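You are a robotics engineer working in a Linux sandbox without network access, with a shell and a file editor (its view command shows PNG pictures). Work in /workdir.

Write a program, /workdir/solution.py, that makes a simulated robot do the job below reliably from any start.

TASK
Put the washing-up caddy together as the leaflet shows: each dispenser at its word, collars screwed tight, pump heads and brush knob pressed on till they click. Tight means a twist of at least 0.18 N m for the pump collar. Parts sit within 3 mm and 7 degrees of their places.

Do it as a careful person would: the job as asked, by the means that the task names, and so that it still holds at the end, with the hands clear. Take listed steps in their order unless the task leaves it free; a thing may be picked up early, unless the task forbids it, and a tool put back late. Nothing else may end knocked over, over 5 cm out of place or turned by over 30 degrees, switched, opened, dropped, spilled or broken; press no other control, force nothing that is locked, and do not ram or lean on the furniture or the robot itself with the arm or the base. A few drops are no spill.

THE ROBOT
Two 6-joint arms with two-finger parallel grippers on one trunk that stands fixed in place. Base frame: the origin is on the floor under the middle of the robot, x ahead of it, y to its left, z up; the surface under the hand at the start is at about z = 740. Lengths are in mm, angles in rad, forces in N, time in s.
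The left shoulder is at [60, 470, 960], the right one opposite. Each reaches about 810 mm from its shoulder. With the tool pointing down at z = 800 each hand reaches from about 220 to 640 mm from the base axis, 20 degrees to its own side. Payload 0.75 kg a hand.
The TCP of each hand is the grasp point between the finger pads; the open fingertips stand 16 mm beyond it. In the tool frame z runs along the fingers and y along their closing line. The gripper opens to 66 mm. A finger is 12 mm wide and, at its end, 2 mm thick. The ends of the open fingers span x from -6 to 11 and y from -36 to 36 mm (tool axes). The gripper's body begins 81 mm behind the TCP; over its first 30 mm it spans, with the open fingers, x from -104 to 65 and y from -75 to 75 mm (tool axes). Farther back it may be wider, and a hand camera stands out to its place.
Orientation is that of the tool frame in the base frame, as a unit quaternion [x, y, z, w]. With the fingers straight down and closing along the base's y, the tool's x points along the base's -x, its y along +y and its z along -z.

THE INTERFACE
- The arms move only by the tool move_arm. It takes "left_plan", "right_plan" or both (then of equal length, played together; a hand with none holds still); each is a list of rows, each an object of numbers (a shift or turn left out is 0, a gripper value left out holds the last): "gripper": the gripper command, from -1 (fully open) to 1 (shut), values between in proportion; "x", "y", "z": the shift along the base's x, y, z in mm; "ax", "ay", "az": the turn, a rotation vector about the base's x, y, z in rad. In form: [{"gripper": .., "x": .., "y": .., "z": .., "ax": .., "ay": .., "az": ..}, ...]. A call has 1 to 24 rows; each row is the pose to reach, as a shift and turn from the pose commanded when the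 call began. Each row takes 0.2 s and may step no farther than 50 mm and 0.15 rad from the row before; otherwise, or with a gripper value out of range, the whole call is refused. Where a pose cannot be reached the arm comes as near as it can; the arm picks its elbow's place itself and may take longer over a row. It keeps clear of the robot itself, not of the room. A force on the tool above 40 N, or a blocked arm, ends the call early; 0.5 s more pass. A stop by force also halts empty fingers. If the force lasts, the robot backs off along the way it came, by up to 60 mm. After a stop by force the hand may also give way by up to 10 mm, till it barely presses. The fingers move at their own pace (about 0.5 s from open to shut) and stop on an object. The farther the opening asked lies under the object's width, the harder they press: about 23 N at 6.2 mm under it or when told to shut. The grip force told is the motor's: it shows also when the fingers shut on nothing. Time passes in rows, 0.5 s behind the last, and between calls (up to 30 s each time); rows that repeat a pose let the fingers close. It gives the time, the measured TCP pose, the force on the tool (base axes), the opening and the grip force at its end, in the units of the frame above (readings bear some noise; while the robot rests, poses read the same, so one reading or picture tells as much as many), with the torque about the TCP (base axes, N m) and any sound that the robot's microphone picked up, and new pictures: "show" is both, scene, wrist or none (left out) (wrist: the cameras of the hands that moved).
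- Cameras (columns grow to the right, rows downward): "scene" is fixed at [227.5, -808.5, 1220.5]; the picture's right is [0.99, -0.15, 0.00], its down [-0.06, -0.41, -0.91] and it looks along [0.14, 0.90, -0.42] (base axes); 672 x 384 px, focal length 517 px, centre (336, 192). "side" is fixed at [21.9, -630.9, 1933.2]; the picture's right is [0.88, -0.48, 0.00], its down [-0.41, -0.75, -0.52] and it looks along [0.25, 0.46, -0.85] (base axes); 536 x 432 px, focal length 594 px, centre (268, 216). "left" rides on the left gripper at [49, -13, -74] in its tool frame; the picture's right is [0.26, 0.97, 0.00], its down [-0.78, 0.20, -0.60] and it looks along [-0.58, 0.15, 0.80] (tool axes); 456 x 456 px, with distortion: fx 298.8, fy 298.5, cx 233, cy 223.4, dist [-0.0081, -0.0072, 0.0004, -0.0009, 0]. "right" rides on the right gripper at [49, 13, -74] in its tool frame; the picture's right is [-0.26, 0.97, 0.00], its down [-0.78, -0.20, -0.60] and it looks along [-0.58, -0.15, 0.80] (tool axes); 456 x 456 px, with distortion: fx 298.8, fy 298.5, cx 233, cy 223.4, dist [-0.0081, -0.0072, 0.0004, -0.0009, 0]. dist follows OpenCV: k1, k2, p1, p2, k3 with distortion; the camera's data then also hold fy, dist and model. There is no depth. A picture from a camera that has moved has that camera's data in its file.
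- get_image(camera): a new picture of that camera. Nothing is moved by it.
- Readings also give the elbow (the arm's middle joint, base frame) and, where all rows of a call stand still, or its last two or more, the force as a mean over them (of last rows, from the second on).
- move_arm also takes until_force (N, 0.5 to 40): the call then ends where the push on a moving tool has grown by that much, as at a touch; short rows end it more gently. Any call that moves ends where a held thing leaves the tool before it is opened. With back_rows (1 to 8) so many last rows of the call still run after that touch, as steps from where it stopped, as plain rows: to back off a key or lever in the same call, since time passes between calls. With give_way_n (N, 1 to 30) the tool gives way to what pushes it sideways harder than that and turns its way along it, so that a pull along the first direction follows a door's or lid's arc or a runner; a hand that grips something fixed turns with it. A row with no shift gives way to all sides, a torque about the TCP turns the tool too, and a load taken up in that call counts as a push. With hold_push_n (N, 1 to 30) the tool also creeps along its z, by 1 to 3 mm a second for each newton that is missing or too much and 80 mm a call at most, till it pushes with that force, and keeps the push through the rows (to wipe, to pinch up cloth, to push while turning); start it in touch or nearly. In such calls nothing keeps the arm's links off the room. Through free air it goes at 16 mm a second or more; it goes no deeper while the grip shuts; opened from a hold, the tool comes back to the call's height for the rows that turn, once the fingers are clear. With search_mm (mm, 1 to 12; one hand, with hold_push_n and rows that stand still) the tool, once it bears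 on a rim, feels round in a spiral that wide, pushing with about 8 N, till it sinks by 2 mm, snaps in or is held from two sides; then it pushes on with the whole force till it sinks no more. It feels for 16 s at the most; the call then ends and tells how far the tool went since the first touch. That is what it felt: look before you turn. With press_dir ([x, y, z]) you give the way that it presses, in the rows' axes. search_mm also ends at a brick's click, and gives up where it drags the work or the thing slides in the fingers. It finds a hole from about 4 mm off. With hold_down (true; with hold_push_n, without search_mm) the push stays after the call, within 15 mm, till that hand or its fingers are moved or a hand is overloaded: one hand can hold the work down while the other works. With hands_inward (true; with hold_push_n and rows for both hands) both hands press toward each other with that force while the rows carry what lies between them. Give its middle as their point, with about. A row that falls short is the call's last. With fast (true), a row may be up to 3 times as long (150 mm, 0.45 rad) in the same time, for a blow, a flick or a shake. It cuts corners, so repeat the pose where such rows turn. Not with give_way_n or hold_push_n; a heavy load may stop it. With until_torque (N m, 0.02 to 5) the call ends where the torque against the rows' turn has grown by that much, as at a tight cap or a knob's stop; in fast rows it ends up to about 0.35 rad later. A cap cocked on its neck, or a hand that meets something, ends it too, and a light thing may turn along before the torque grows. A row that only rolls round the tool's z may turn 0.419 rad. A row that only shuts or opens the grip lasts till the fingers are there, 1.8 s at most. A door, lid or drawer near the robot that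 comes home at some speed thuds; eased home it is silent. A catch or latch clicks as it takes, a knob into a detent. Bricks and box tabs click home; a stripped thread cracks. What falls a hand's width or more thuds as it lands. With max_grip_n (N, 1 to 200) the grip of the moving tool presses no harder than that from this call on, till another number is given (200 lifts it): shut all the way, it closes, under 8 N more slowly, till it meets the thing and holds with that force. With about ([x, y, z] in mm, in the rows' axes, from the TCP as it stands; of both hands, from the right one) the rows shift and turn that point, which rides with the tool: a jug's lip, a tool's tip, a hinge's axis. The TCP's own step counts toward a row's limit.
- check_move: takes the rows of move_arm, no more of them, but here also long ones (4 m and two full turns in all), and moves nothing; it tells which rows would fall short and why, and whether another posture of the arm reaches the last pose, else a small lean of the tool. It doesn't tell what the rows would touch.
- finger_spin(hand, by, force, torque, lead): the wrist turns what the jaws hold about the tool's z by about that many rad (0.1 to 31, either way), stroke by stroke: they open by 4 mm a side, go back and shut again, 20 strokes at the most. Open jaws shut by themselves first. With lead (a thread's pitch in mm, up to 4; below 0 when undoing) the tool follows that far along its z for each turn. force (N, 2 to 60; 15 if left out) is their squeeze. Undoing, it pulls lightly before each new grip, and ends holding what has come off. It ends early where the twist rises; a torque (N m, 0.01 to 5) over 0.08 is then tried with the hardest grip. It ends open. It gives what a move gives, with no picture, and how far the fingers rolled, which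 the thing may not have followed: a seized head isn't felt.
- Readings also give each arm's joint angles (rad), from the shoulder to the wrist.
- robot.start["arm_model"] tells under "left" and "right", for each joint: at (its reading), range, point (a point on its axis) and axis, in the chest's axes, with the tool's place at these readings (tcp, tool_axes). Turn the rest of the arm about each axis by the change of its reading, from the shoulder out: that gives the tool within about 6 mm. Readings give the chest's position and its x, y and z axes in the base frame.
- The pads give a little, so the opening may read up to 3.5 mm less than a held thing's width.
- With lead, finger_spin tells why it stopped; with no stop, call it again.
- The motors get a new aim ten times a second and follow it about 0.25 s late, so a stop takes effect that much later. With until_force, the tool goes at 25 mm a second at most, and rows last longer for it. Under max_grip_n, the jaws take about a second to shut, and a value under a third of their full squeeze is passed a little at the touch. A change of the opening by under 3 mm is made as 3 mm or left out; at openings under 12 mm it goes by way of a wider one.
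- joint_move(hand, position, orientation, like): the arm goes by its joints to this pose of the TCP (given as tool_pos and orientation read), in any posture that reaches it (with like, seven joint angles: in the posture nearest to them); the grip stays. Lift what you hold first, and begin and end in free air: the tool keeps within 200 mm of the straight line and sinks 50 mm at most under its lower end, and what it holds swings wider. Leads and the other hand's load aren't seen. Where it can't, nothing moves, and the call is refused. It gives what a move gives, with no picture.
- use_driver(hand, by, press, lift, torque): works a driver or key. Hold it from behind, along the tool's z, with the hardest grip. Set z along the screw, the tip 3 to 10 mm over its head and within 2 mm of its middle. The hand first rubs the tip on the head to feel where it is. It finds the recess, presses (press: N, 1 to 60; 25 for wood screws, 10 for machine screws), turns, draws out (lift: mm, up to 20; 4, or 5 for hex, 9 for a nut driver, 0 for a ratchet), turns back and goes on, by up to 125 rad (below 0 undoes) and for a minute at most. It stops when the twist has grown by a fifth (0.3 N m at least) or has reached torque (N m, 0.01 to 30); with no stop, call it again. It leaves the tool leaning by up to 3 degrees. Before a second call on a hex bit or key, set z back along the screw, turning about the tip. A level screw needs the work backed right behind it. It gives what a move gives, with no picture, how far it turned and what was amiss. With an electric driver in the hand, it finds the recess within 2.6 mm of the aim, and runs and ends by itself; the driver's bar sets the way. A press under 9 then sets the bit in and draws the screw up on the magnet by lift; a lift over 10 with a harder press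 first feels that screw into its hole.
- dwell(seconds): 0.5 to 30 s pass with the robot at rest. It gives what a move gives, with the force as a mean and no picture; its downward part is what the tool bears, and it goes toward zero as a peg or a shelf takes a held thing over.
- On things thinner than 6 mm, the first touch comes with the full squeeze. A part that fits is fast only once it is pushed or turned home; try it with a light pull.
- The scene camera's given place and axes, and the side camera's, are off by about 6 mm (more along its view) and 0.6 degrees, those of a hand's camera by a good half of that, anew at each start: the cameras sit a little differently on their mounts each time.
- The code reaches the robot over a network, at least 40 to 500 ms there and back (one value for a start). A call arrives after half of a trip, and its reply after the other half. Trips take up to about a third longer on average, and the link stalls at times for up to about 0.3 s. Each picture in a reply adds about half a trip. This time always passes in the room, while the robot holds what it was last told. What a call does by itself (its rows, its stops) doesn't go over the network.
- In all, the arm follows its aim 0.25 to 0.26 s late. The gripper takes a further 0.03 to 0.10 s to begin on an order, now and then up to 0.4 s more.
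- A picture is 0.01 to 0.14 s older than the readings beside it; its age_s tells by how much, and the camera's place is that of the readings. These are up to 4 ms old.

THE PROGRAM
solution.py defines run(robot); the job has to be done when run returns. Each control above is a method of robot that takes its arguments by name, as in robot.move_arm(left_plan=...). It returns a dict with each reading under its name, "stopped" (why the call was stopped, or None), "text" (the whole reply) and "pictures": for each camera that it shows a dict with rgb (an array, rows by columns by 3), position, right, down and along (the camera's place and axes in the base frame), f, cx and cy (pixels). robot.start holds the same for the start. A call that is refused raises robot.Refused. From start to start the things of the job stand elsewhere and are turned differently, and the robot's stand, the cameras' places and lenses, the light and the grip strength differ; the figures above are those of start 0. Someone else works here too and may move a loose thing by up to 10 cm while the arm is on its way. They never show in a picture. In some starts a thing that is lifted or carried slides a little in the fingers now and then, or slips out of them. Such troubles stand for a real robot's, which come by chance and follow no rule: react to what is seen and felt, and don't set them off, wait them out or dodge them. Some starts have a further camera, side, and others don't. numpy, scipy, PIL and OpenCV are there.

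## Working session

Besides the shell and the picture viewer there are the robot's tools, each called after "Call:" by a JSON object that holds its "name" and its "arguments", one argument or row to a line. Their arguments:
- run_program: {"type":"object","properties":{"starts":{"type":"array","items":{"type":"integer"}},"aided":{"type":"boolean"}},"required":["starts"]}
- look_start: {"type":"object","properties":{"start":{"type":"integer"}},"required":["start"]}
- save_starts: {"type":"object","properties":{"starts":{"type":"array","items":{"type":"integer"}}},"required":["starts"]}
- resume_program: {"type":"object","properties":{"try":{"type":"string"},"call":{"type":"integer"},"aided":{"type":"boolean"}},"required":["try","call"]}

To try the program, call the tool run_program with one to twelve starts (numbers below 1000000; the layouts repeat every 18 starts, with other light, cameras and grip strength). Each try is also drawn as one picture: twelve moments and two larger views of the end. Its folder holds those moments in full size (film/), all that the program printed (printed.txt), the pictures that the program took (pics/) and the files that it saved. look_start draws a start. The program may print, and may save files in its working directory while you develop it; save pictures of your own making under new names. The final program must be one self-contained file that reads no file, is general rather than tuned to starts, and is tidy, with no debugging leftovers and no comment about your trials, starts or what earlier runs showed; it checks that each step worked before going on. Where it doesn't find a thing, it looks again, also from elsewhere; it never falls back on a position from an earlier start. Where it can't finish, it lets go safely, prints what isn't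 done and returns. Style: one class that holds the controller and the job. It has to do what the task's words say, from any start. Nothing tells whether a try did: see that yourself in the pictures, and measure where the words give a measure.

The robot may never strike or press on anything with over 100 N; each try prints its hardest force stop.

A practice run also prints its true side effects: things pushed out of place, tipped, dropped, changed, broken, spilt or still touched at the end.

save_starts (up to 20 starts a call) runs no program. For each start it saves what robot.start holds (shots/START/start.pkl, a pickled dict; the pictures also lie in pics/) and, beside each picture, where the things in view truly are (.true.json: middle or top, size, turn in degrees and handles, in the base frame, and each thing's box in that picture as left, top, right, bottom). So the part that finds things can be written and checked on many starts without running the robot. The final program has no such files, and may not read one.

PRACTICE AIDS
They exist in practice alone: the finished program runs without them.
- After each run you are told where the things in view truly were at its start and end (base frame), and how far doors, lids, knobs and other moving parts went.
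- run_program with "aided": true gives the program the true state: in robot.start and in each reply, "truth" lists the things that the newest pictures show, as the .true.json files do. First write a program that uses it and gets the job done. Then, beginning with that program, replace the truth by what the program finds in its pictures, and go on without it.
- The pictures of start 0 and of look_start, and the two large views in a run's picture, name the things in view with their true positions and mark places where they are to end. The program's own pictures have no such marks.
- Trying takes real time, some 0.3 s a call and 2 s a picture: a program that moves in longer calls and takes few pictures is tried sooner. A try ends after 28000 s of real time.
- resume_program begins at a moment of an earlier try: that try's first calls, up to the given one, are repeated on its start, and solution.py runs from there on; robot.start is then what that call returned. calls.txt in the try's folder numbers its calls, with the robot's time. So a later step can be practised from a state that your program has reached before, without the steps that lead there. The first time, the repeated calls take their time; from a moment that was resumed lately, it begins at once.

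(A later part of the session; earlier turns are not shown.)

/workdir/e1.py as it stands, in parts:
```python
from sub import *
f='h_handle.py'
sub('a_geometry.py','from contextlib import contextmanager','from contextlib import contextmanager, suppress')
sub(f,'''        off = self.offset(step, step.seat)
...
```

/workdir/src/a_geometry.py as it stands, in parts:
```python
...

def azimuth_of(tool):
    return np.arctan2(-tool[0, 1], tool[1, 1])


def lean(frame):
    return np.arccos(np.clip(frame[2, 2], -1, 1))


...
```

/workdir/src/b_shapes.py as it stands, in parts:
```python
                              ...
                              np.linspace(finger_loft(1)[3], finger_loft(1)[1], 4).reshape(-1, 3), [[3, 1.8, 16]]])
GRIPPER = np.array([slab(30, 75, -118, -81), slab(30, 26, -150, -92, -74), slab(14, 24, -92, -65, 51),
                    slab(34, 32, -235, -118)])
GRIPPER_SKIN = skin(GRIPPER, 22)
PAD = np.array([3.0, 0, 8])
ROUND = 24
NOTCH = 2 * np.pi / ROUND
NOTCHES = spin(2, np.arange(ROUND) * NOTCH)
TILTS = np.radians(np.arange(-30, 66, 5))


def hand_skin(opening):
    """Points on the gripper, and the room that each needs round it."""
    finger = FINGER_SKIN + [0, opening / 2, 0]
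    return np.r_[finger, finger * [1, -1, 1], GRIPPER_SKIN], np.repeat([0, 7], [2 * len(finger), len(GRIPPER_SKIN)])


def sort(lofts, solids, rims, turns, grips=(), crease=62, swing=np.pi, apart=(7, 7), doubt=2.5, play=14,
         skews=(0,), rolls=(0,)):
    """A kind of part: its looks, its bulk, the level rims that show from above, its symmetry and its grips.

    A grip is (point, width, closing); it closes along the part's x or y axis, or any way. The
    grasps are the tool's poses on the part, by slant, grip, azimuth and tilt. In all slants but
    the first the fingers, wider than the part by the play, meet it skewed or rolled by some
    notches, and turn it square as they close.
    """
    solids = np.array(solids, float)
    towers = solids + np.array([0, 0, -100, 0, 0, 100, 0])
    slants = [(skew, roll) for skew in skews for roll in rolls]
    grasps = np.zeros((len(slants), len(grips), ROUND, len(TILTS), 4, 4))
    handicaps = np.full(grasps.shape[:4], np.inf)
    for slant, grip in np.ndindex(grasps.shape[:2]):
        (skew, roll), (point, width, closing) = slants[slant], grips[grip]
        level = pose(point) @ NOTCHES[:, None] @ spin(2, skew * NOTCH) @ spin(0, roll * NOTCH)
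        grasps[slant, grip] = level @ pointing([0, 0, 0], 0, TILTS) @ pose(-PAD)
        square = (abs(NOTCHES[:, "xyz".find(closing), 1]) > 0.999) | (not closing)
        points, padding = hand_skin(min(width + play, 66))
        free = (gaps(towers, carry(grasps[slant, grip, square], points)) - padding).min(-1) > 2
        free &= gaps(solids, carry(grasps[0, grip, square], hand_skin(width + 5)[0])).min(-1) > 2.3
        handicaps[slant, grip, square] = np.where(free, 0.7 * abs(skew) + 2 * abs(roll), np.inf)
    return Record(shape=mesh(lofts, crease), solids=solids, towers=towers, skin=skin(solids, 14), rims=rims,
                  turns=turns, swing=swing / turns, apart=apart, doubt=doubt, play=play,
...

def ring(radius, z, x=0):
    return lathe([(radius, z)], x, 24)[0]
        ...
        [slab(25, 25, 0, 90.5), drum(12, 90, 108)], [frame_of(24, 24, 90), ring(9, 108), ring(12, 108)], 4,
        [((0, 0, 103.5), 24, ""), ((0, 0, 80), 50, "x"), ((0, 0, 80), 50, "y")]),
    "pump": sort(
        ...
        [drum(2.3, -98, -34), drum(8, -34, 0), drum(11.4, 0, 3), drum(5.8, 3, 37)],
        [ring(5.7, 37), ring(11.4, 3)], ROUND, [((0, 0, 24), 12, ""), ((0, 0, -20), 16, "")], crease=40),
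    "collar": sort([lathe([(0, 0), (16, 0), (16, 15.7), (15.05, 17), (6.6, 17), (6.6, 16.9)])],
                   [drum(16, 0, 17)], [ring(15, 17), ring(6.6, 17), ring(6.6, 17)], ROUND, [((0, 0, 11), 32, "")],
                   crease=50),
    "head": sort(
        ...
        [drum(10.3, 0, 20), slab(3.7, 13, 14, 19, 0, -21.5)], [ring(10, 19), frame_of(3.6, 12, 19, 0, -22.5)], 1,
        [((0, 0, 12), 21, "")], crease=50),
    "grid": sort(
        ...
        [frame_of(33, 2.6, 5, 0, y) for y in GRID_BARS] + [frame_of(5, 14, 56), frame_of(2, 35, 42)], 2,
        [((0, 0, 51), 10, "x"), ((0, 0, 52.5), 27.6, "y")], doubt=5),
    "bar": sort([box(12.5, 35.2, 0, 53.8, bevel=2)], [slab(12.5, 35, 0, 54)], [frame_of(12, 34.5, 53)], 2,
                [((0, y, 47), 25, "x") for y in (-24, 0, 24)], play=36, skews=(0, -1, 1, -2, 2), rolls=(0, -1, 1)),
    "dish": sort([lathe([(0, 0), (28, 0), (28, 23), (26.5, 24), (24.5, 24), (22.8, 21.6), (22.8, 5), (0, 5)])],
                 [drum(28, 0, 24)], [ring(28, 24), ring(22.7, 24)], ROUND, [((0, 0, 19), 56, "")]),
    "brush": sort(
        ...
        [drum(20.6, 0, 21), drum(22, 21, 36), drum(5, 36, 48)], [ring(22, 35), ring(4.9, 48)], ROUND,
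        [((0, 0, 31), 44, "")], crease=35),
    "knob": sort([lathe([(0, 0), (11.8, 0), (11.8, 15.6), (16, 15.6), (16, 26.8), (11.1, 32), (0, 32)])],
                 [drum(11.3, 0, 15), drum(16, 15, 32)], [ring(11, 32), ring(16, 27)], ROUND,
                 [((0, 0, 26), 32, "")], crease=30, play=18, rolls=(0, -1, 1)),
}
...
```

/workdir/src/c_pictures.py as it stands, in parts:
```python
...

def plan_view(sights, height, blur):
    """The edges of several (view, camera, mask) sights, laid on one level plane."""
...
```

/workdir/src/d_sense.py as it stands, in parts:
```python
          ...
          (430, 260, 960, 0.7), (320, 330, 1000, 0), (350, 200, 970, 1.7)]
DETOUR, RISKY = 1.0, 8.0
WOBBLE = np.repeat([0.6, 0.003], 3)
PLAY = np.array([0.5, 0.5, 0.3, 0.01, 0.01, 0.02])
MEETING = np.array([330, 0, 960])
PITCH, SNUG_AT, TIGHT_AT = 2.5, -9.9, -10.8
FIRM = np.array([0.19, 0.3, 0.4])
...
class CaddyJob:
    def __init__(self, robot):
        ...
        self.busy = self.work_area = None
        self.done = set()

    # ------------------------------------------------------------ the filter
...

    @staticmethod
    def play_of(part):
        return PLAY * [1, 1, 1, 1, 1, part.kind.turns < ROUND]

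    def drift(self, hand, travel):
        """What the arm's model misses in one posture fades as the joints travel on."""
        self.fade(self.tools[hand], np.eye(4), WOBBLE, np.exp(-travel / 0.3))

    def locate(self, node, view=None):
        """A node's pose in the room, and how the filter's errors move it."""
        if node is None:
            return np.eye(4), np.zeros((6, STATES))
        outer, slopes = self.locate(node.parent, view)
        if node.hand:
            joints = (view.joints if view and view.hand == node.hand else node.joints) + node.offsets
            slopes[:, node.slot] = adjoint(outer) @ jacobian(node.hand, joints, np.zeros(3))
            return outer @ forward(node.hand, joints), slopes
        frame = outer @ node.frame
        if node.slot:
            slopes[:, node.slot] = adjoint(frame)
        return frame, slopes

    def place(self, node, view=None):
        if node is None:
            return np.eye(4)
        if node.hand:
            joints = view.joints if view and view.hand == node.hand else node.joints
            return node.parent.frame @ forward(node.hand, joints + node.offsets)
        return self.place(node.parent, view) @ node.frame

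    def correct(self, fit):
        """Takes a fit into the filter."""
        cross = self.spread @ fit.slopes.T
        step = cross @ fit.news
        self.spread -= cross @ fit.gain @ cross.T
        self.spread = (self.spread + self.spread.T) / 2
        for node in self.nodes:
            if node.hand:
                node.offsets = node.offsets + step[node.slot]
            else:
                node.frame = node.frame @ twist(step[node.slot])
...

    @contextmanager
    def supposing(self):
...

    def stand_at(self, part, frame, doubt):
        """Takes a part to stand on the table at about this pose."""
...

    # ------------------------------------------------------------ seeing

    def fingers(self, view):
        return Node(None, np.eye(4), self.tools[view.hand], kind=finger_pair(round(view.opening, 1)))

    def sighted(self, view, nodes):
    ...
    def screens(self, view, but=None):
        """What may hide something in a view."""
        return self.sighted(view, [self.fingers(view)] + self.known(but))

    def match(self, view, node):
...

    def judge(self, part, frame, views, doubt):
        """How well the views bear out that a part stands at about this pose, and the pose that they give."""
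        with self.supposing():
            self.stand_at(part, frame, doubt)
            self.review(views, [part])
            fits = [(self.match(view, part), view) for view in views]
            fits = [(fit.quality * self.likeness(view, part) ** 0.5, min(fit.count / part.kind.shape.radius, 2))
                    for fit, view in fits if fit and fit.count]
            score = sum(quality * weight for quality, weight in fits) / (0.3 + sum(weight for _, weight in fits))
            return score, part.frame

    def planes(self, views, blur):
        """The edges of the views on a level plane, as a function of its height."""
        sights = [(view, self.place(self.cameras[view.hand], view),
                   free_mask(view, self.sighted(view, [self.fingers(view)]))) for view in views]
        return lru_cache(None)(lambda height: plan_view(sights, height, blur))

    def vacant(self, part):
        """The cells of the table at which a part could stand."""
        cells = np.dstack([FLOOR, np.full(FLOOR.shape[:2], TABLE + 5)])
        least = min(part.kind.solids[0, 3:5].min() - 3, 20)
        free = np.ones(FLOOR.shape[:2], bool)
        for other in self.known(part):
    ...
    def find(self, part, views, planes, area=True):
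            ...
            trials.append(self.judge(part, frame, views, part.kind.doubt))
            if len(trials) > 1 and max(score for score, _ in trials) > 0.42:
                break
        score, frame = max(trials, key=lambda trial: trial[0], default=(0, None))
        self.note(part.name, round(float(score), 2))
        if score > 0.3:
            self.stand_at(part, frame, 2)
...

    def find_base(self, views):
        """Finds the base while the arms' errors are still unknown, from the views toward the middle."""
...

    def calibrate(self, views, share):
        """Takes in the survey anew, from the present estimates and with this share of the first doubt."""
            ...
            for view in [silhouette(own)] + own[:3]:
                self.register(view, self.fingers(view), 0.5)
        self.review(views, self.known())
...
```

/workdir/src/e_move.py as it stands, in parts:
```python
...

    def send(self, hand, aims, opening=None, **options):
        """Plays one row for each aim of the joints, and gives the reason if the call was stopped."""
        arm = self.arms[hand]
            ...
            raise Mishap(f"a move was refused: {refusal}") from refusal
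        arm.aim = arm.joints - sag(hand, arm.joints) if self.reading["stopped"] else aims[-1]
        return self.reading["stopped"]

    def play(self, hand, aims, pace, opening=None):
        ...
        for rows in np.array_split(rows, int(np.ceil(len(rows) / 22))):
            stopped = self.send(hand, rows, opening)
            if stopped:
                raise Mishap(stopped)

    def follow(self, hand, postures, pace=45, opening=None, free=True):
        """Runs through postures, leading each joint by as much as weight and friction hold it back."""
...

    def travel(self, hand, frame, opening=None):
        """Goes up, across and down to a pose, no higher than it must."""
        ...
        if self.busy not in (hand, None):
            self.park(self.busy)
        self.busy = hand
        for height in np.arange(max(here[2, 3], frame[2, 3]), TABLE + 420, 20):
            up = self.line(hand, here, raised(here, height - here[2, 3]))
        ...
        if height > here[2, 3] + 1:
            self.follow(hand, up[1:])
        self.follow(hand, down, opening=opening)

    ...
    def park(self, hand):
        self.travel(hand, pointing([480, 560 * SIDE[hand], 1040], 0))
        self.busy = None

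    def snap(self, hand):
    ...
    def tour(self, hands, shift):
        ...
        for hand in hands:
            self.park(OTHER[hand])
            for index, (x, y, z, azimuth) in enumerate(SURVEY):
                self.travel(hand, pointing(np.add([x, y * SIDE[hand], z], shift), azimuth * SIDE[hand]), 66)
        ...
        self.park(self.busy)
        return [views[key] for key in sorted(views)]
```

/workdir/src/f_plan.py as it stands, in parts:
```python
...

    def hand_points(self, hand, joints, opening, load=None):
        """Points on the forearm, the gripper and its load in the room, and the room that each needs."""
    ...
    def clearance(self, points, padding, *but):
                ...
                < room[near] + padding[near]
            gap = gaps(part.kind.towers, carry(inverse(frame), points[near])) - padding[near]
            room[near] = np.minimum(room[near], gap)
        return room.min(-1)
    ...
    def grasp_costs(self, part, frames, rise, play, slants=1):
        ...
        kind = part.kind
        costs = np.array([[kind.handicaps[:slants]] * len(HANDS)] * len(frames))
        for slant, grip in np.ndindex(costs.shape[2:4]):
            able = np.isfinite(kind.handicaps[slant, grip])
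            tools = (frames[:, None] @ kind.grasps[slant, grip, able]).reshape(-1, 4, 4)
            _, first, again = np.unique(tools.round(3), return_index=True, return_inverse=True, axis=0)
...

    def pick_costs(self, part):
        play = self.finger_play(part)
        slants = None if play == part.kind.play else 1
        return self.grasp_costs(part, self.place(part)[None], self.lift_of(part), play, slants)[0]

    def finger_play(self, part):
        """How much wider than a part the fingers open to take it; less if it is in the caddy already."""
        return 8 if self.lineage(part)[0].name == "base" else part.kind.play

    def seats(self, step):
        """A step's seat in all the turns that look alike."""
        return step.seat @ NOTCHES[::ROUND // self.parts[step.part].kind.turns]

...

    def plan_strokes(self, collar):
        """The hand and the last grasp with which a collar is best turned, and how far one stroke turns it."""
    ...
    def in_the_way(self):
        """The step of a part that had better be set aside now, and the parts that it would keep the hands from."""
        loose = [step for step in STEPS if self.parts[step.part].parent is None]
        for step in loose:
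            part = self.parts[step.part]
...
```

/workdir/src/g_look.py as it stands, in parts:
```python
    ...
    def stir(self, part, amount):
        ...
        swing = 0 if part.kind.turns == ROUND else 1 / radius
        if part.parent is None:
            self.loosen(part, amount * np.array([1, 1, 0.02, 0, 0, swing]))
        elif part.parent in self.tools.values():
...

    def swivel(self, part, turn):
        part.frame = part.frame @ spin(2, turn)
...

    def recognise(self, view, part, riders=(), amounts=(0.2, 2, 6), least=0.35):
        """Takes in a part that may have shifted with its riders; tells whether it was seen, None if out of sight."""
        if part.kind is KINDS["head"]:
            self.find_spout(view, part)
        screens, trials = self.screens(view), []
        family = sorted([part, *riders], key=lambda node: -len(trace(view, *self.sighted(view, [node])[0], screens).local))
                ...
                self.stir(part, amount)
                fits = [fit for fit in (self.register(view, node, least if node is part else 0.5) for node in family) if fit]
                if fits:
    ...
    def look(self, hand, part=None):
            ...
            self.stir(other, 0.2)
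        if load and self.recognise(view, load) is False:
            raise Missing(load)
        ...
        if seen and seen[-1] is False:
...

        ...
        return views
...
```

```bash
cd /workdir && cat > ed1.py <<'E'
from sub import *
between('b_shapes.py','GRIPPER = np.array(','def ring(','''GRIPPER = np.array([slab(30, 75, -118, -81), slab(30, 26, -150, -92, -74), slab(14, 24, -92, -65, 51),
                    slab(34, 32, -235, -118)])
GRIPPER_SKIN = skin(GRIPPER, 22)
PAD = np.array([3.0, 0, 8])
ROUND = 24
NOTCH = 2 * np.pi / ROUND
NOTCHES = spin(2, np.arange(ROUND) * NOTCH)
TILTS = np.radians(np.r_[-30:70:5, 75:330:15])
DETOUR, RISKY = 1.0, 8.0
UP = np.array([0.0, 0, 1])


def hand_skin(opening):
    """Points on the gripper, and the room that each needs round it."""
    finger = FINGER_SKIN + [0, opening / 2, 0]
    return np.r_[finger, finger * [1, -1, 1], GRIPPER_SKIN], np.repeat([0, 7], [2 * len(finger), len(GRIPPER_SKIN)])


def hand_solids(opening):
    sections = FINGER_SKIN[:-1].reshape(-1, 4, 3) + [0, opening / 2, 0]
    pieces = np.concatenate([sections[:-1], sections[1:]], 1)
    finger = np.c_[(pieces.max(1) + pieces.min(1)) / 2, np.ptp(pieces, axis=1) / 2, np.zeros(len(pieces))]
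    return np.r_[finger, finger * [1, -1, 1, 1, 1, 1, 1], GRIPPER]


def grip_at(point, width, closing="", handicap=0):
    """A place to hold a part; the fingers close along its x, y or z axis, or else any way across z."""
    frames = pose(point) @ spin(0, np.pi / 2 * (closing == "z")) @ NOTCHES
    square = abs(frames[:, "xyz".find(closing), 1]) > 0.999 if closing else np.ones(ROUND, bool)
    return Record(frames=frames, square=square, width=width, handicap=handicap)


def sort(lofts, solids, rims, turns, grips=(), rests=(), crease=62, swing=np.pi, apart=(7, 7), doubt=2.5, play=14,
         skews=(0,), rolls=(0,)):
    """A kind of part: its looks, its bulk, the level rims that show from above, its symmetry and its grips.

    Besides upright it can lie in its rests: spun about z, then tipped about y, by so many degrees.
    The grasps are the tool's poses on the part, by slant, grip, azimuth and tilt. In all slants
    but the first the fingers, wider than the part by the play, meet it skewed or rolled by some
    notches, and turn it square as they close.
    """
    solids = np.array(solids, float)
    slants = [(skew, roll) for skew in skews for roll in rolls]
    grasps = np.array([[grip.frames[:, None] @ spin(2, skew * NOTCH) @ spin(0, roll * NOTCH)
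                        @ pointing([0, 0, 0], 0, TILTS) @ pose(-PAD) for grip in grips] for skew, roll in slants])

    @lru_cache(8)
    def handicaps(*up):
        """What speaks against each grasp when this is the way up from the part."""
        out, rise = np.full(grasps.shape[:4], np.inf), np.arange(0, 60, 6)[:, None, None, None] * up
        sideways, slope, down = np.moveaxis(-np.array(up) @ grasps[0, ..., :3, :3], -1, 0)
        tilt = np.arctan2(sideways, down)
        for index, grip in enumerate(grips):
            able = grip.square[:, None] & (abs(slope[index]) < 0.5) & (tilt[index] > -0.8) & (tilt[index] < 1.15)
            able[able] = gaps(solids, carry(grasps[0, index, able], hand_skin(grip.width + 5)[0])).min(-1) > 2.3
            points, padding = hand_skin(min(grip.width + play, 66))
            for slant, (skew, roll) in enumerate(slants):
                free = (gaps(solids, carry(grasps[slant, index, able], points) + rise) - padding).min((0, 2)) > 2
                out[slant, index, able] = np.where(free, grip.handicap + 0.7 * abs(skew) + 2 * abs(roll), np.inf)
        return out + (tilt < -0.53)

    return Record(shape=mesh(lofts, crease), solids=solids, towers=solids + [0, 0, -100, 0, 0, 100, 0],
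                  skin=skin(solids, 14), rims=rims, turns=turns, swing=swing / turns, apart=apart, doubt=doubt,
                  rests=np.radians([(0, 0), *rests]), play=play, grasps=grasps, handicaps=handicaps,
                  widths=[grip.width for grip in grips])


''')
sub('b_shapes.py','''[((0, 0, 103.5), 24, ""), ((0, 0, 80), 50, "x"), ((0, 0, 80), 50, "y")]),''','''[grip_at((0, 0, 103.5), 24), grip_at((0, 0, 80), 50, "x"), grip_at((0, 0, 80), 50, "y")], [(0, 90)]),''')
sub('b_shapes.py','''ROUND, [((0, 0, 24), 12, ""), ((0, 0, -20), 16, "")], crease=40),''','''ROUND, [grip_at((0, 0, 24), 12), grip_at((0, 0, -20), 16)], [(0, 85)],
        crease=40),''')
sub('b_shapes.py','''ROUND, [((0, 0, 11), 32, "")],
                   crease=50),''','''ROUND,
                   [grip_at((0, 0, 11), 32)], [(0, 90), (0, 180)], crease=50),''')
sub('b_shapes.py','''[((0, 0, 12), 21, "")], crease=50),''','''[grip_at((0, 0, 12), 21), grip_at((0, -11.8, 14), 44.4, "y", 4.5)], [(0, 180), (11, 90), (169, 90)], crease=50),''')
sub('b_shapes.py','''[((0, 0, 51), 10, "x"), ((0, 0, 52.5), 27.6, "y")], doubt=5),''','''[grip_at((0, 0, 51), 10, "x"), grip_at((0, 0, 52.5), 27.6, "y")]
        + [grip_at((0, y, 32), 3.8, "x", 4.5) for y in (-27, 27)] + [grip_at((x, 5, 3), 6, "z", 4.5) for x in (-26, 26)],
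        [(0, 116), (90, 90)], doubt=5),''')
sub('b_shapes.py','''[((0, y, 47), 25, "x") for y in (-24, 0, 24)], play=36, skews=(0, -1, 1, -2, 2), rolls=(0, -1, 1)),''','''[grip_at((0, y, 47), 25, "x", abs(y) / 60) for y in (-24, 0, 24)]
                + [grip_at((0, y, 27), 54, "z") for y in (-20, 20)], [(0, 90), (90, 90)],
                play=36, skews=(0, -1, 1, -2, 2), rolls=(0, -1, 1)),''')
sub('b_shapes.py','''[drum(28, 0, 24)], [ring(28, 24), ring(22.7, 24)], ROUND, [((0, 0, 19), 56, "")]),''','''[drum(28, 0, 24)], [ring(28, 24), ring(22.7, 24)], ROUND, [grip_at((0, 0, 19), 56)],
                 [(0, 90), (0, 180)]),''')
sub('b_shapes.py','''[((0, 0, 31), 44, "")], crease=35),''','''[grip_at((0, 0, 31), 44)], [(0, 88), (0, 143)], crease=35),''')
sub('b_shapes.py','''[((0, 0, 26), 32, "")], crease=30,''','''[grip_at((0, 0, 26), 32)], [(0, 76), (0, 90), (0, 180)], crease=30,''')
sub('d_sense.py','DETOUR, RISKY = 1.0, 8.0\n','')
E
python ed1.py && export OMP_NUM_THREADS=1 OPENBLAS_NUM_THREADS=1 && python - <<'E'
import time; t=time.time()
from off import *
print(time.time()-t)
old=pickle.load(open('old_handicaps.pkl','rb'))
for k,v in KINDS.items():
    if not v.widths: continue
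    t=time.time(); h=v.handicaps(0.,0.,1.); o=old[k]
    a=np.isfinite(h[:,:o.shape[1],:,:20]); b=np.isfinite(o)
    print(k,round(time.time()-t,2),a.sum(),b.sum(),(a!=b).sum(),np.isfinite(h).sum((0,2,3)))
E
```

```text
0.48300695419311523
bottle 1.54 560 560 0 [504  42  42]
pump 3.66 792 792 0 [504 336]
collar 0.43 480 480 0 [504]
head 0.55 178 178 0 [186  42]
grid 0.34 52 52 0 [42 12 30 30  0  0]
bar 1.5 1768 1768 0 [610 630 610   0   0]
dish 0.64 480 480 0 [504]
brush 1.98 480 480 0 [504]
knob 2.38 1440 1440 0 [1512]
```

```bash
cd /workdir && cat > ed2.py <<'E'
from sub import *
sub('b_shapes.py','np.r_[-30:70:5, 75:330:15]','np.r_[-165:-30:15, -30:70:5, 75:181:15]')
sub('b_shapes.py','''                  skin=skin(solids, 14), rims=rims, turns=turns, swing=swing / turns, apart=apart, doubt=doubt,
''','''                  skin=skin(solids, 14), rims=rims, turns=turns, swing=swing / turns, apart=apart, doubt=doubt,
''')
sub('a_geometry.py','''    return np.arccos(np.clip(frame[2, 2], -1, 1))
''','''    return np.arccos(np.clip(frame[..., 2, 2], -1, 1))


def stands(frame):
    return lean(frame) < 0.06 and frame[2, 3] < TABLE + 3
''')
sub('a_geometry.py','''def azimuth_of(tool):
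    return np.arctan2(-tool[0, 1], tool[1, 1])


''','')

# ---- pictures
sub('c_pictures.py','''def plan_view(''','''def unexplained(view, screens):
    """A view without the edges that known shapes account for; the first of these are the fingers."""
    mask = free_mask(view, screens[:1])
    for screen in screens[1:]:
        for pixel in trace(view, *screen, screens, 2).pixels:
            cv2.circle(mask, pixel.round().astype(int), 2, 0, -1)
    return Record(**dict(vars(view), fields={0: edge_field(view, 0) * mask[..., None]}))


def votes(view, camera, shape, frame, shifts):
    """How many edges a shape's outline meets, for each shift of it in the room."""
    item = (shape, inverse(camera) @ frame)
    marks = trace(view, *item, [item], 6)
    if len(marks.local) == 0:
        return np.zeros(len(shifts))
    points = np.float32(shifts @ camera[:3, :3])[:, None] + np.float32(carry(item[1], marks.local))
    edges = pick_up(edge_field(view, 2), project(view, points), cv2.BORDER_CONSTANT)
    return edges.reshape(len(shifts), -1) @ np.float32(doubled(marks.normals)).ravel()


def relief(quads):
    """The height of the table, or of the highest of these faces, at each cell."""
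    heights = np.full(FLOOR.shape[:2], TABLE, np.float32)
    for quad in quads[np.argsort(quads[..., 2].max(1))]:
        cv2.fillConvexPoly(heights, np.int32((quad[:, :2] - FLOOR[0, 0]) / CELL + 0.5)[:, ::-1], quad[:, 2].max())
    return heights


def landings(heights, points, cells):
    """How high the points have to be lifted to rest on a relief, when they are shifted to each of the cells."""
    under = np.float32((cells - FLOOR[0, 0]) / CELL)[:, None, ::-1] + np.float32(points[:, 1::-1] / CELL)
    return (pick_up(heights, under) - np.float32(points[:, 2])).max(1)


def plan_view(''')

# ---- sense
sub('d_sense.py','MEETING = np.array([330, 0, 960])\n','''MEETINGS = np.array([pose([x, 0, z]) @ spin(1, -swing) for x in (330, 410) for z in (1020, 1100, 1180, 1260)
                     for swing in np.arange(12) * np.pi / 6])
''')
sub('d_sense.py','''        self.done = set()
''','''        self.parked, self.done = set(), set()
''')
between('d_sense.py','    def stand_at(','    # ------------------------------------------------------------ seeing','''    def put_at(self, part, frame, doubt):
        """Takes a part to be loose at about this pose; if it stands on the table, it can only slide and turn."""
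        tip = doubt / part.kind.shape.radius
        swing = tip * (part.kind.turns < ROUND)
        if stands(frame):
            self.settle(part, upright(frame), None, [doubt, doubt, 0.15, 0.002, 0.002, swing])
        else:
            self.settle(part, frame, None, [doubt, doubt, doubt, tip, tip, swing])
        part.found = True

    @staticmethod
    def fallen(part):
        return part.parent is None and not stands(part.frame)

''')
import re
for f in ('d_sense.py','g_look.py','h_handle.py'):
    s=open('src/'+f).read().replace('self.stand_at(','self.put_at('); open('src/'+f,'w').write(s)
sub('d_sense.py','''    def fingers(self, view):
        return Node(None, np.eye(4), self.tools[view.hand], kind=finger_pair(round(view.opening, 1)))
''','''    def fingers(self, hand, opening):
        return Node(None, np.eye(4), self.tools[hand], kind=finger_pair(round(opening, 1)))
''')
sub('d_sense.py','''        return self.sighted(view, [self.fingers(view)] + self.known(but))
''','''        fingers, other = [self.fingers(view.hand, view.opening)], OTHER[view.hand]
        if self.held(other):
            fingers.append(self.fingers(other, self.arms[other].opening))
        return self.sighted(view, fingers + self.known(but))
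''')
sub('d_sense.py','''free_mask(view, self.sighted(view, [self.fingers(view)])))''','''free_mask(view, self.screens(view)[:1]))''')
sub('d_sense.py','''self.register(view, self.fingers(view), 0.5)''','''self.register(view, self.fingers(hand, view.opening), 0.5)''')
between('d_sense.py','    def judge(','    def planes(','''    def judge(self, part, frame, views, doubt):
        """How well the views bear out that a part is at about this pose, how much it explains, and its pose by them."""
        with self.supposing():
            self.put_at(part, frame, doubt)
            self.review(views, [part])
            fits = [(self.match(view, part), view) for view in views]
            fits = [(fit.quality * self.likeness(view, part) ** 0.5, fit.count) for fit, view in fits if fit]
            qualities, counts = np.reshape(fits, (-1, 2)).T
            weights = np.minimum(counts / part.kind.shape.radius, 2)
            return Record(score=qualities @ weights / (0.3 + weights.sum()), merit=(qualities - 0.25) @ counts,
                          frame=part.frame)

    def accept(self, part, trials, views, doubt, least=0.3):
        """Takes a part to be where the best of the trials has it, if that is good enough."""
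        good = [trial for trial in trials if trial.score > least]
        self.note("  trials", part.name, [(round(float(t.score), 2), int(t.merit), int(57.3 * lean(t.frame))) for t in sorted(trials, key=lambda t: -t.merit)[:5]])
        if good:
            self.put_at(part, max(good, key=lambda trial: trial.merit).frame, doubt)
            self.review(views, [part])
        return bool(good)

''')
between('d_sense.py','            if len(trials) > 1 and max(score','    def find_base(','''            if len(trials) > 1 and max(trial.score for trial in trials) > 0.42:
                break
        return self.accept(part, sorted(trials, key=lambda trial: trial.score)[-1:], views, 2)

''')
between('d_sense.py','''        score, frame = max(trials, key=lambda trial: trial[0], default=(0, None))
        if score > 0.3:
            self.put_at(base''','    def calibrate(','''        return self.accept(base, sorted(trials, key=lambda trial: trial.score)[-1:], views, 15)

''')

# ---- move
sub('e_move.py','''    def send(self, hand, aims, opening=None, **options):
        """Plays one row for each aim of the joints, and gives the reason if the call was stopped."""''','''    def send(self, hand, aims, opening=None, **options):
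        """Plays one row for each aim of the joints."""''')
sub('e_move.py','''        arm.aim = arm.joints - sag(hand, arm.joints) if self.reading["stopped"] else aims[-1]
        return self.reading["stopped"]
''','''        arm.aim = aims[-1]
        if self.reading["stopped"]:
            arm.aim = arm.joints - sag(hand, arm.joints)
            raise Mishap(self.reading["stopped"])
''')
sub('e_move.py','''            stopped = self.send(hand, rows, opening)
            if stopped:
                raise Mishap(stopped)
''','''            self.send(hand, rows, opening)
''')
between('e_move.py','    def travel(','        for height in np.arange(max(here','''    def travel(self, hand, frame, opening=None, alone=True):
        """Goes up, across and down to a pose, no higher than it must; the other hand makes way first."""
        if alone:
            self.park(OTHER[hand])
        arm, here, load = self.arms[hand], self.place(self.tools[hand]), self.held(hand)
        self.busy, pace = hand, 28 if load else 45
        self.parked.discard(hand)
''')
sub('e_move.py','''            self.follow(hand, up[1:])
        self.follow(hand, down, opening=opening)''','''            self.follow(hand, up[1:], pace)
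        self.follow(hand, down, pace, opening)''')
sub('e_move.py','def follow(self, hand, postures, pace=45,','def follow(self, hand, postures, pace=45,')
sub('e_move.py','''        self.travel(hand, pointing([480, 560 * SIDE[hand], 1040], 0))
        self.busy = None
''','''        if hand not in self.parked:
            self.travel(hand, pointing([480, 560 * SIDE[hand], 1040], 0), alone=False)
            self.parked.add(hand)
''')
sub('e_move.py','''            self.park(OTHER[hand])
            for index,''','''            for index,''')
sub('e_move.py','''        self.park(self.busy)
        return [views''','''        return [views''')

# ---- plan
sub('f_plan.py','''            gap = gaps(part.kind.towers, carry(inverse(frame), points[near])) - padding[near]
''','''            solids = part.kind.towers if lean(frame) < 0.2 and not self.holder(part) else part.kind.solids
            gap = gaps(solids, carry(inverse(frame), points[near])) - padding[near]
''')
sub('f_plan.py','''    def hand_points(''','''    def holder(self, part):
        return next((hand for hand in HANDS if self.held(hand) is part), None)

    def hand_points(''')
sub('h_handle.py','''    def holder(self, part):
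        return next((hand for hand in HANDS if self.held(hand) is part), None)

''','')
sub('f_plan.py','''        costs = np.array([[kind.handicaps[:slants]] * len(HANDS)] * len(frames))
        for slant, grip in np.ndindex(costs.shape[2:4]):
            able = np.isfinite(kind.handicaps[slant, grip])
''','''        handicaps = kind.handicaps(*(UP if lean(frames[0]) < 0.12 else frames[0, 2, :3].round(2)))[:slants]
        costs = np.array([[handicaps] * len(HANDS)] * len(frames))
        for slant, grip in np.argwhere(np.isfinite(handicaps).any((2, 3))):
            able = np.isfinite(handicaps[slant, grip])
''')
between('f_plan.py','    def pick_costs(','    def seats(','''    def pick_costs(self, part):
        play = self.finger_play(part)
        slants = None if play == part.kind.play else 1
        return self.grasp_costs(part, self.place(part)[None], self.lift_of(part), play, slants)[0]

    def finger_play(self, part):
        """How much wider than a part the fingers open to take it; less where there may be little room."""
        if self.holder(part):
            return 12
        return 8 if self.fallen(part) or self.lineage(part)[0].name == "base" else part.kind.play

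''')
between('f_plan.py','    @staticmethod\n    def lift_of','    @contextmanager','''    @staticmethod
    def lift_of(part):
        """How far a part is lifted to come free."""
        return 90 if part.name in HOLES and lean(part.frame) < 0.5 else 25

''')
between('f_plan.py','    @staticmethod\n    def cheapest','    def plan_strokes','''    @staticmethod
    def cheapest(part, costs, **more):
        """The grasp of least cost, with the pose in which the open fingers meet the part."""
        kind = part.kind
        side, slant, grip, azimuth, tilt = np.unravel_index(costs.argmin(), costs.shape)
        grasp, meet = kind.grasps[[0, slant], grip, azimuth, tilt]
        return Record(**dict(dict(cost=costs.min(), hand=HANDS[side], width=kind.widths[grip], grasp=grasp, meet=meet,
                                  spot=None, relay=False), **more))

    def plan_meeting(self, part, given, there):
        """How the other hand best takes over a part from a given grasp, and the part's pose as it does."""
        kind, taker = part.kind, OTHER[given.hand]
        costs = there.copy()
        if part.name not in HOLES:
            costs = np.minimum(costs, kind.handicaps(*UP)[0] + RISKY + (TILTS / 0.9) ** 2)
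        costs[HANDS.index(given.hand)] = np.inf
        costs[:, :, kind.grasps[0, ..., :3, 2] @ given.grasp[:3, 2] > 0.6] = np.inf
        costs[..., np.degrees(TILTS).round() % 15 > 0] = np.inf
        best = self.cheapest(part, costs + np.inf)
        while costs.min() + 1 < best.cost:
            taken = self.cheapest(part, costs)
            costs.flat[costs.argmin()] = np.inf
            between = inverse(given.grasp) @ taken.grasp
            room = min(hand_room(between, given.width + 14, taken.width + 12),
                       hand_room(inverse(between), taken.width + 12, given.width + 14))
            taken.cost += 5 * np.exp(-room / 4)
            if room < 1.5 or taken.cost + 1 > best.cost:
                continue
            across = unit(given.grasp[:3, 2] - taken.grasp[:3, 2]) * SIDE[taker]
            ahead = unit(np.cross(given.grasp[:3, 2] + taken.grasp[:3, 2] + [1e-3, 2e-3, 3e-3], across))
            middle = np.eye(4)
            middle[:3] = np.c_[ahead, across, np.cross(ahead, across), taken.grasp[:3, 3]]
            frames = MEETINGS @ inverse(middle)
            strains = (MEETINGS[:, 2, 3] - 1020) / 300
            for plan in (given, taken):
                tools = frames @ plan.grasp
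                strains += np.maximum(self.strain(plan.hand, tools), self.strain(plan.hand, tools @ pose([0, 0, -120])))
            taken.cost, taken.spot = taken.cost + strains.min(), frames[strains.argmin()]
            best = min(best, taken, key=lambda plan: plan.cost)
        return best

    def relays(self, part, here, there, bound):
        """Ways to take a part so as to pass it to the other hand, as far as they may cost less than a bound."""
        costs = np.where(np.degrees(TILTS).round() % 15 > 0, np.inf, here)
        while costs.min() + min(there.min(), RISKY) + DETOUR + 1 < bound:
            given = self.cheapest(part, costs, relay=True)
            side, _, grip, azimuth, tilt = np.unravel_index(costs.argmin(), costs.shape)
            costs[side, :, grip, slice(None) if part.kind.turns == ROUND else azimuth, tilt] = np.inf
            given.cost += self.plan_meeting(part, given, there).cost + DETOUR
            bound = min(bound, given.cost)
            yield given

    def plan(self, step, aside=False, shunned=()):
        """How to take a part: straight to its seat, or first aside to a spot on the table, or to the other hand."""
        part = self.parts[step.part]
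        here, there = self.pick_costs(part), self.seat_costs(step)
        plans = [self.cheapest(part, here + (np.inf if aside else there))]
        if plans[0].cost > here.min() + there.min() + DETOUR + 0.5 and part.name not in HOLES:
            for spot, onward in self.detours(step, there, shunned):
                plans += [self.cheapest(part, here + down + rest + DETOUR, spot=spot @ turn)
                          for down, rest, turn in zip(self.spot_costs(part, spot), onward, NOTCHES)]
        if self.fallen(part):
            plans.append(self.cheapest(part, here + 3 * RISKY))
        if self.fallen(part) or part.name in HOLES:
            plans += self.relays(part, here, there, min(plan.cost for plan in plans))
        best = min(plans, key=lambda plan: plan.cost)
        if best.cost == np.inf:
            raise Mishap("there is no way to take the " + part.name)
        return best

''')
sub('b_shapes.py','def grip_at(','''def hand_room(frame, own, other):
    """The room between a hand and another that has this pose relative to it, given their openings."""
    points, padding = hand_skin(other)
    return (gaps(hand_solids(own), carry(frame, points)) - 2 * padding).min()


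def grip_at(''')
sub('f_plan.py','''if self.parts[step.part].parent is None]
        for step in loose:''','''if self.parts[step.part].parent is None]
        for step in loose:''')
E
python ed2.py && cat > ed3.py <<'E'
from sub import *
# ---- look
sub('g_look.py','''        if part.parent is None:
            self.loosen(part, amount * np.array([1, 1, 0.02, 0, 0, swing]))''','''        if part.parent is None and stands(part.frame):
            self.loosen(part, amount * np.array([1, 1, 0.02, 0, 0, swing]))''')
between('g_look.py','    def swivel(','    def recognise(','''    def swivel(self, view, part, motions):
        """Turns a part by that one of some large motions which a view bears out best, if by any."""
        def turn(motion):
            part.frame = part.frame @ motion
            self.loosen(part, np.r_[0.5, 0.5, 0.5, 0.05 * abs(unit(untwist(motion)[3:]))])

        merits = []
        for motion in [np.eye(4), *motions]:
            with self.supposing():
                turn(motion)
                self.loosen(part, np.r_[0, 0, 0, 0.05 * abs(unit(untwist(motions[0])[3:]))] * (not merits))
                fit = self.match(view, part)
            merits.append(((fit.quality - 0.3) * fit.count if fit else 0) - 7 * bool(merits))
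        if np.argmax(merits):
            turn(motions[np.argmax(merits) - 1])

''')
sub('g_look.py','''            self.find_spout(view, part)
''','''            self.swivel(view, part, spin(2, np.array([-0.75, -0.5, -0.25, 0.25, 0.5, 0.75])))
''')
sub('g_look.py','''for fit in (self.register(view, node, least if node is part else 0.5) for node in family) if fit]''','''for fit in (self.register(view, node, least if node is part else 0.5) for node in family) if fit and fit.count]''')
sub('g_look.py','''        if load and self.recognise(view, load) is False:
            raise Missing(load)
''','''        if load and self.recognise(view, load) is False:
            grip = pose(-PAD) @ load.frame
            self.swivel(view, load, inverse(grip) @ spin(1, np.linspace(-1.5, 1.5, 16)) @ grip)
            if not self.recognise(view, load):
                raise Missing(load)
''')
between('g_look.py','    def circle(',None,'''    def circle(self, place):
        """Pictures of a place from several sides."""
        hand, views = self.free_hand(place), []
        reach = complex(*(place - SHOULDER[hand])[:2])
        for back, turn in ((90, -1.2), (90, -0.4), (200, 0), (90, 0.4), (90, 1.2)):
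            spot = reach * (1 - back / abs(reach) * np.exp(1j * turn))
            spot *= np.clip(abs(spot), 230, 610) / abs(spot)
            for height in range(170, 400, 30):
                frame = pointing([*SHOULDER[hand][:2] + [spot.real, spot.imag], TABLE + height], np.angle(reach - spot))
                if self.clearance(*self.hand_points(hand, self.posture(hand, frame), 66)) > 25:
                    break
            self.travel(hand, frame, 66)
            views.append(self.snap(hand))
        self.review(views, self.known())
        return views

    def attitudes(self, kind, tipped):
        """The turns in which a part can lie on the table, or a random choice of those in which it can lean."""
        rests = kind.rests
        if tipped:
            rests = rests[self.random.integers(len(rests), size=500 if kind.turns == ROUND else 900)]
            rests = rests + self.random.uniform(-1, 1, rests.shape) * [0.8 * (kind.turns < ROUND), 0]
            rests[:, 1] = np.arccos(self.random.uniform(-1 * (kind is not KINDS["bar"]), 1, len(rests)))
            yaws = self.random.uniform(-np.pi, np.pi, len(rests))
        else:
            counts = [1 if kind.turns == ROUND and np.sin(tip) < 0.01 else int(1.4 * kind.shape.radius) for _, tip in rests]
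            yaws = np.concatenate([np.arange(count) * 2 * np.pi / count for count in counts])
            rests = np.repeat(rests, counts, 0)
        return spin(2, yaws) @ spin(1, rests[:, 1]) @ spin(2, rests[:, 0])

    def guesses(self, part, views, place, tipped):
        """The poses round a place in which a part, come to rest there, best explains what is new in the views."""
        shape, bulk = part.kind.shape, skin(part.kind.solids, 6)
        sights = [(unexplained(view, self.screens(view)), self.place(self.cameras[view.hand], view)) for view in views]
        heights = relief(np.concatenate([carry(self.place(other), other.kind.shape.quads)
                                         for other in self.known() if not self.holder(other)]))
        cells = np.mgrid[-129:130:3, -129:130:3].reshape(2, -1).T
        cells, guesses = cells[length(cells) < 130] + place[:2], []
        for attitude in self.attitudes(part.kind, tipped) @ pose(-shape.middle):
            middles = np.c_[cells, landings(heights, carry(attitude, bulk), cells)]
            anchor = np.r_[place[:2], np.median(middles[:, 2])]
            scores = sum(votes(*sight, shape, pose(anchor) @ attitude, middles - anchor) for sight in sights)
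            guesses.append((scores.max(), pose(middles[scores.argmax()]) @ attitude))
        return sorted(guesses, key=lambda guess: -guess[0])

''')
E
python ed3.py && cat >> src/g_look.py <<'E'
    def search(self, part):
        pass
E
sed -i 's/J.stand_at(/J.put_at(/g' off.py t6.py && sed -n '/def edge_field/,/^def doubled/p' src/c_pictures.py | head -5
cat > t29.py <<'E'
from off import *
cases=[('030_start26','brush',[594,597,599,602]),('030_start35','pumice',[468,471,473,475]),('030_start29','dish',None)]
for run,name,ns in cases:
    R=runlog(run)
    if ns is None: ns=[n for n in range(594,602) if R[n]['pictures']]
    J,_=state(run,ns[-1],R); V=[viewof(R[n],list(R[n]['pictures'])[0]) for n in ns]
    part=J.parts[name]; was=J.place(part)[:3,3]; print(name,'was',was,[t for t in R[ns[0]]['truth'] if TN.get(t['name'],[0])[0]==name])
    J.review(V,J.known())
    for tipped in (0,1):
        t=time.time(); G=J.guesses(part,V,was,tipped); print('t',round(time.time()-t,1),len(G))
        for s,f in G[:6]:
            t=time.time(); T=J.judge(part,f,V,4)
            print(round(float(s),2),carry(f,part.kind.shape.middle),f[:3,2],'->',round(T.score,2),int(T.merit),carry(T.frame,part.kind.shape.middle),T.frame[:3,2],round(time.time()-t,1))
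E
export OMP_NUM_THREADS=1 OPENBLAS_NUM_THREADS=1; python t29.py
```

```text
def edge_field(view, blur):
    """At each pixel the strength of the edge, as a vector at twice the angle of its normal."""
    if 0 not in view.fields:
        dx, dy = cv2.Sobel(view.logs, -1, 1, 0) / 8, cv2.Sobel(view.logs, -1, 0, 1) / 8
        field = np.dstack([(dx * dx - dy * dy).mean(2), (2 * dx * dy).mean(2)])
brush was [489.92 -86.44 813.58] [{'name': 'brush head', 'centre': [495.0, -92.0, 787.0], 'size': [44.0, 44.0, 48.0], 'yaw': 119.0, 'tilt': 29, 'foot_top_z': [751.0, 823.0]}]
t 16.0 89
27.21 [474.92 -98.44 794.26] [-0.58 -0.17 -0.8 ] -> 0.27 10 [476.82 -95.69 795.06] [-0.61 -0.09 -0.78] 0.2
26.24 [474.92 -98.44 794.26] [-0.6  -0.09 -0.8 ] -> 0.25 2 [468.14 -99.22 785.98] [-0.59 -0.05 -0.8 ] 0.1
26.09 [474.92 -98.44 793.04] [-0.55 -0.25 -0.8 ] -> 0.25 3 [ 469.14 -101.47  790.11] [-0.49 -0.23 -0.84] 0.1
24.95 [474.92 -95.44 796.26] [-0.6  0.  -0.8] -> 0.27 11 [477.35 -93.32 791.51] [-0.49  0.11 -0.86] 0.1
24.85 [474.92 -95.44 796.27] [-0.6   0.09 -0.8 ] -> 0.23 -2 [468.07 -97.54 788.86] [-0.5   0.09 -0.86] 0.1
24.66 [498.92 -89.44 798.3 ] [0. 0. 1.] -> 0.2 -17 [498.92 -89.44 798.3 ] [0. 0. 1.] 0.5
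t 90.9 500
42.8 [492.92 -89.44 796.19] [ 0.5  -0.12  0.86] -> 0.38 50 [493.19 -88.73 791.51] [ 0.49 -0.14  0.86] 0.1
39.53 [492.92 -89.44 795.58] [ 0.55 -0.1   0.83] -> 0.37 46 [493.08 -88.83 791.7 ] [ 0.49 -0.14  0.86] 0.1
37.84 [489.92 -89.44 797.09] [ 0.51 -0.05  0.86] -> 0.34 33 [492.62 -89.21 792.36] [ 0.49 -0.13  0.86] 0.1
37.82 [492.92 -89.44 794.03] [ 0.5  -0.25  0.83] -> 0.36 45 [493.31 -88.56 791.25] [ 0.49 -0.15  0.86] 0.1
37.73 [492.92 -89.44 795.15] [ 0.56 -0.16  0.82] -> 0.36 42 [493.14 -88.73 791.47] [ 0.49 -0.15  0.86] 0.1
35.23 [489.92 -89.44 797.6 ] [ 0.35 -0.01  0.94] -> 0.35 38 [492.89 -89.05 791.91] [ 0.49 -0.14  0.86] 0.1
pumice was [578.76 160.23 894.69] [{'name': 'pumice block', 'centre': [603.0, 151.0, 775.0], 'size': [25.0, 70.0, 54.0], 'yaw': -90.0, 'tilt': 90, 'foot_top_z': [740.0, 810.0]}]
t 28.9 186
33.74 [611.76 160.23 775.  ] [-1.  0.  0.] -> 0.7 99 [611.05 158.49 773.77] [-1.   -0.01  0.01] 0.1
33.3 [611.76 160.23 775.  ] [1. 0. 0.] -> 0.68 96 [611.11 158.51 773.88] [ 1.    0.01 -0.  ] 0.1
31.04 [611.76 157.23 775.  ] [0.99 0.1  0.  ] -> 0.67 93 [611.17 158.32 773.74] [ 1.    0.01 -0.  ] 0.1
30.99 [611.76 157.23 775.  ] [-0.99 -0.1   0.  ] -> 0.69 97 [611.1  158.47 773.74] [-1.   -0.01  0.  ] 0.1
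28.71 [611.76 160.23 775.  ] [-0.99  0.1   0.  ] -> 0.69 97 [611.08 158.39 773.82] [-1.   -0.01  0.  ] 0.1
28.16 [611.76 160.23 775.  ] [ 0.99 -0.1   0.  ] -> 0.68 95 [611.06 158.57 773.94] [ 1.    0.01 -0.  ] 0.1
t 130.2 900
25.3 [611.76 160.23 779.97] [-0.44 -0.01  0.9 ] -> 0.28 9 [609.97 161.61 777.91] [-0.47  0.06  0.88] 0.2
24.07 [608.76 157.23 771.51] [-0.06 -0.18  0.98] -> 0.34 23 [615.53 158.21 771.3 ] [ 0.05 -0.11  0.99] 0.2
22.14 [614.76 172.23 775.64] [-0.23 -0.85  0.47] -> 0.25 4 [613.67 173.57 776.17] [-0.22 -0.84  0.5 ] 0.2
21.93 [608.76 169.23 784.09] [-0.44 -0.49  0.75] -> 0.25 4 [611.28 169.07 787.78] [-0.43 -0.5   0.75] 0.3
21.78 [602.76 160.23 783.68] [-0.91  0.22  0.36] -> 0.29 13 [606.45 160.22 780.64] [-0.91  0.12  0.39] 0.2
21.58 [608.76 157.23 782.3 ] [0.58 0.03 0.82] -> 0.31 17 [610.09 160.06 782.3 ] [ 0.41 -0.1   0.91] 0.2
dish was [ 474.96 -193.4   752.69] [{'name': 'brush dish', 'centre': [321.0, -280.0, 752.0], 'size': [56.0, 56.0, 24.0], 'yaw': 177.0, 'tilt': 0, 'foot_top_z': [740.0, 764.0]}]
t 4.7 44
26.08 [ 465.96 -193.4   770.07] [ 0.  0. -1.] -> 0.17 -15 [ 465.55 -197.27  766.85] [ 0.02  0.03 -1.  ] 0.2
24.56 [ 465.96 -193.4   770.07] [0. 0. 1.] -> 0.24 -2 [ 466.88 -197.53  767.6 ] [-0.35 -0.18  0.92] 0.1
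15.02 [ 450.96 -199.4   785.52] [-0.99 -0.15  0.  ] -> 0.16 -19 [ 450.96 -199.4   785.52] [-0.99 -0.15  0.  ] 0.3
13.81 [ 450.96 -199.4   785.52] [0.99 0.15 0.  ] -> 0.16 -13 [ 452.64 -198.02  788.49] [0.96 0.25 0.14] 0.2
13.49 [ 450.96 -199.4   785.52] [-1.  0.  0.] -> 0.16 -16 [ 450.96 -199.4   785.52] [-1.  0.  0.] 0.3
12.91 [ 459.96 -196.4   785.52] [0.5  0.87 0.  ] -> 0.13 -26 [ 461.   -194.22  786.25] [ 0.63  0.74 -0.23] 0.2
t 65.4 500
27.37 [ 480.96 -193.4   773.6 ] [0.43 0.1  0.9 ] -> 0.25 2 [ 476.87 -194.53  770.69] [0.17 0.06 0.98] 0.2
25.95 [ 465.96 -196.4   773.75] [-0.17  0.04  0.98] -> 0.2 -11 [ 466.71 -198.01  768.76] [-0.34 -0.2   0.92] 0.2
25.77 [ 480.96 -193.4   773.98] [0.46 0.05 0.89] -> 0.19 -18 [ 473.48 -197.91  785.14] [ 0.1  -0.06  0.99] 0.2
25.31 [ 468.96 -196.4   780.21] [-0.35 -0.27  0.9 ] -> 0.22 -6 [ 467.77 -196.67  777.17] [-0.32 -0.21  0.92] 0.1
25.1 [ 465.96 -196.4   772.43] [-0.09 -0.06  0.99] -> 0.2 -13 [ 466.68 -197.87  769.06] [-0.34 -0.19  0.92] 0.1
24.96 [ 462.96 -196.4   776.74] [-0.24  0.16  0.96] -> 0.13 -32 [ 466.22 -197.5   777.95] [-0.23  0.01  0.97] 0.1
```

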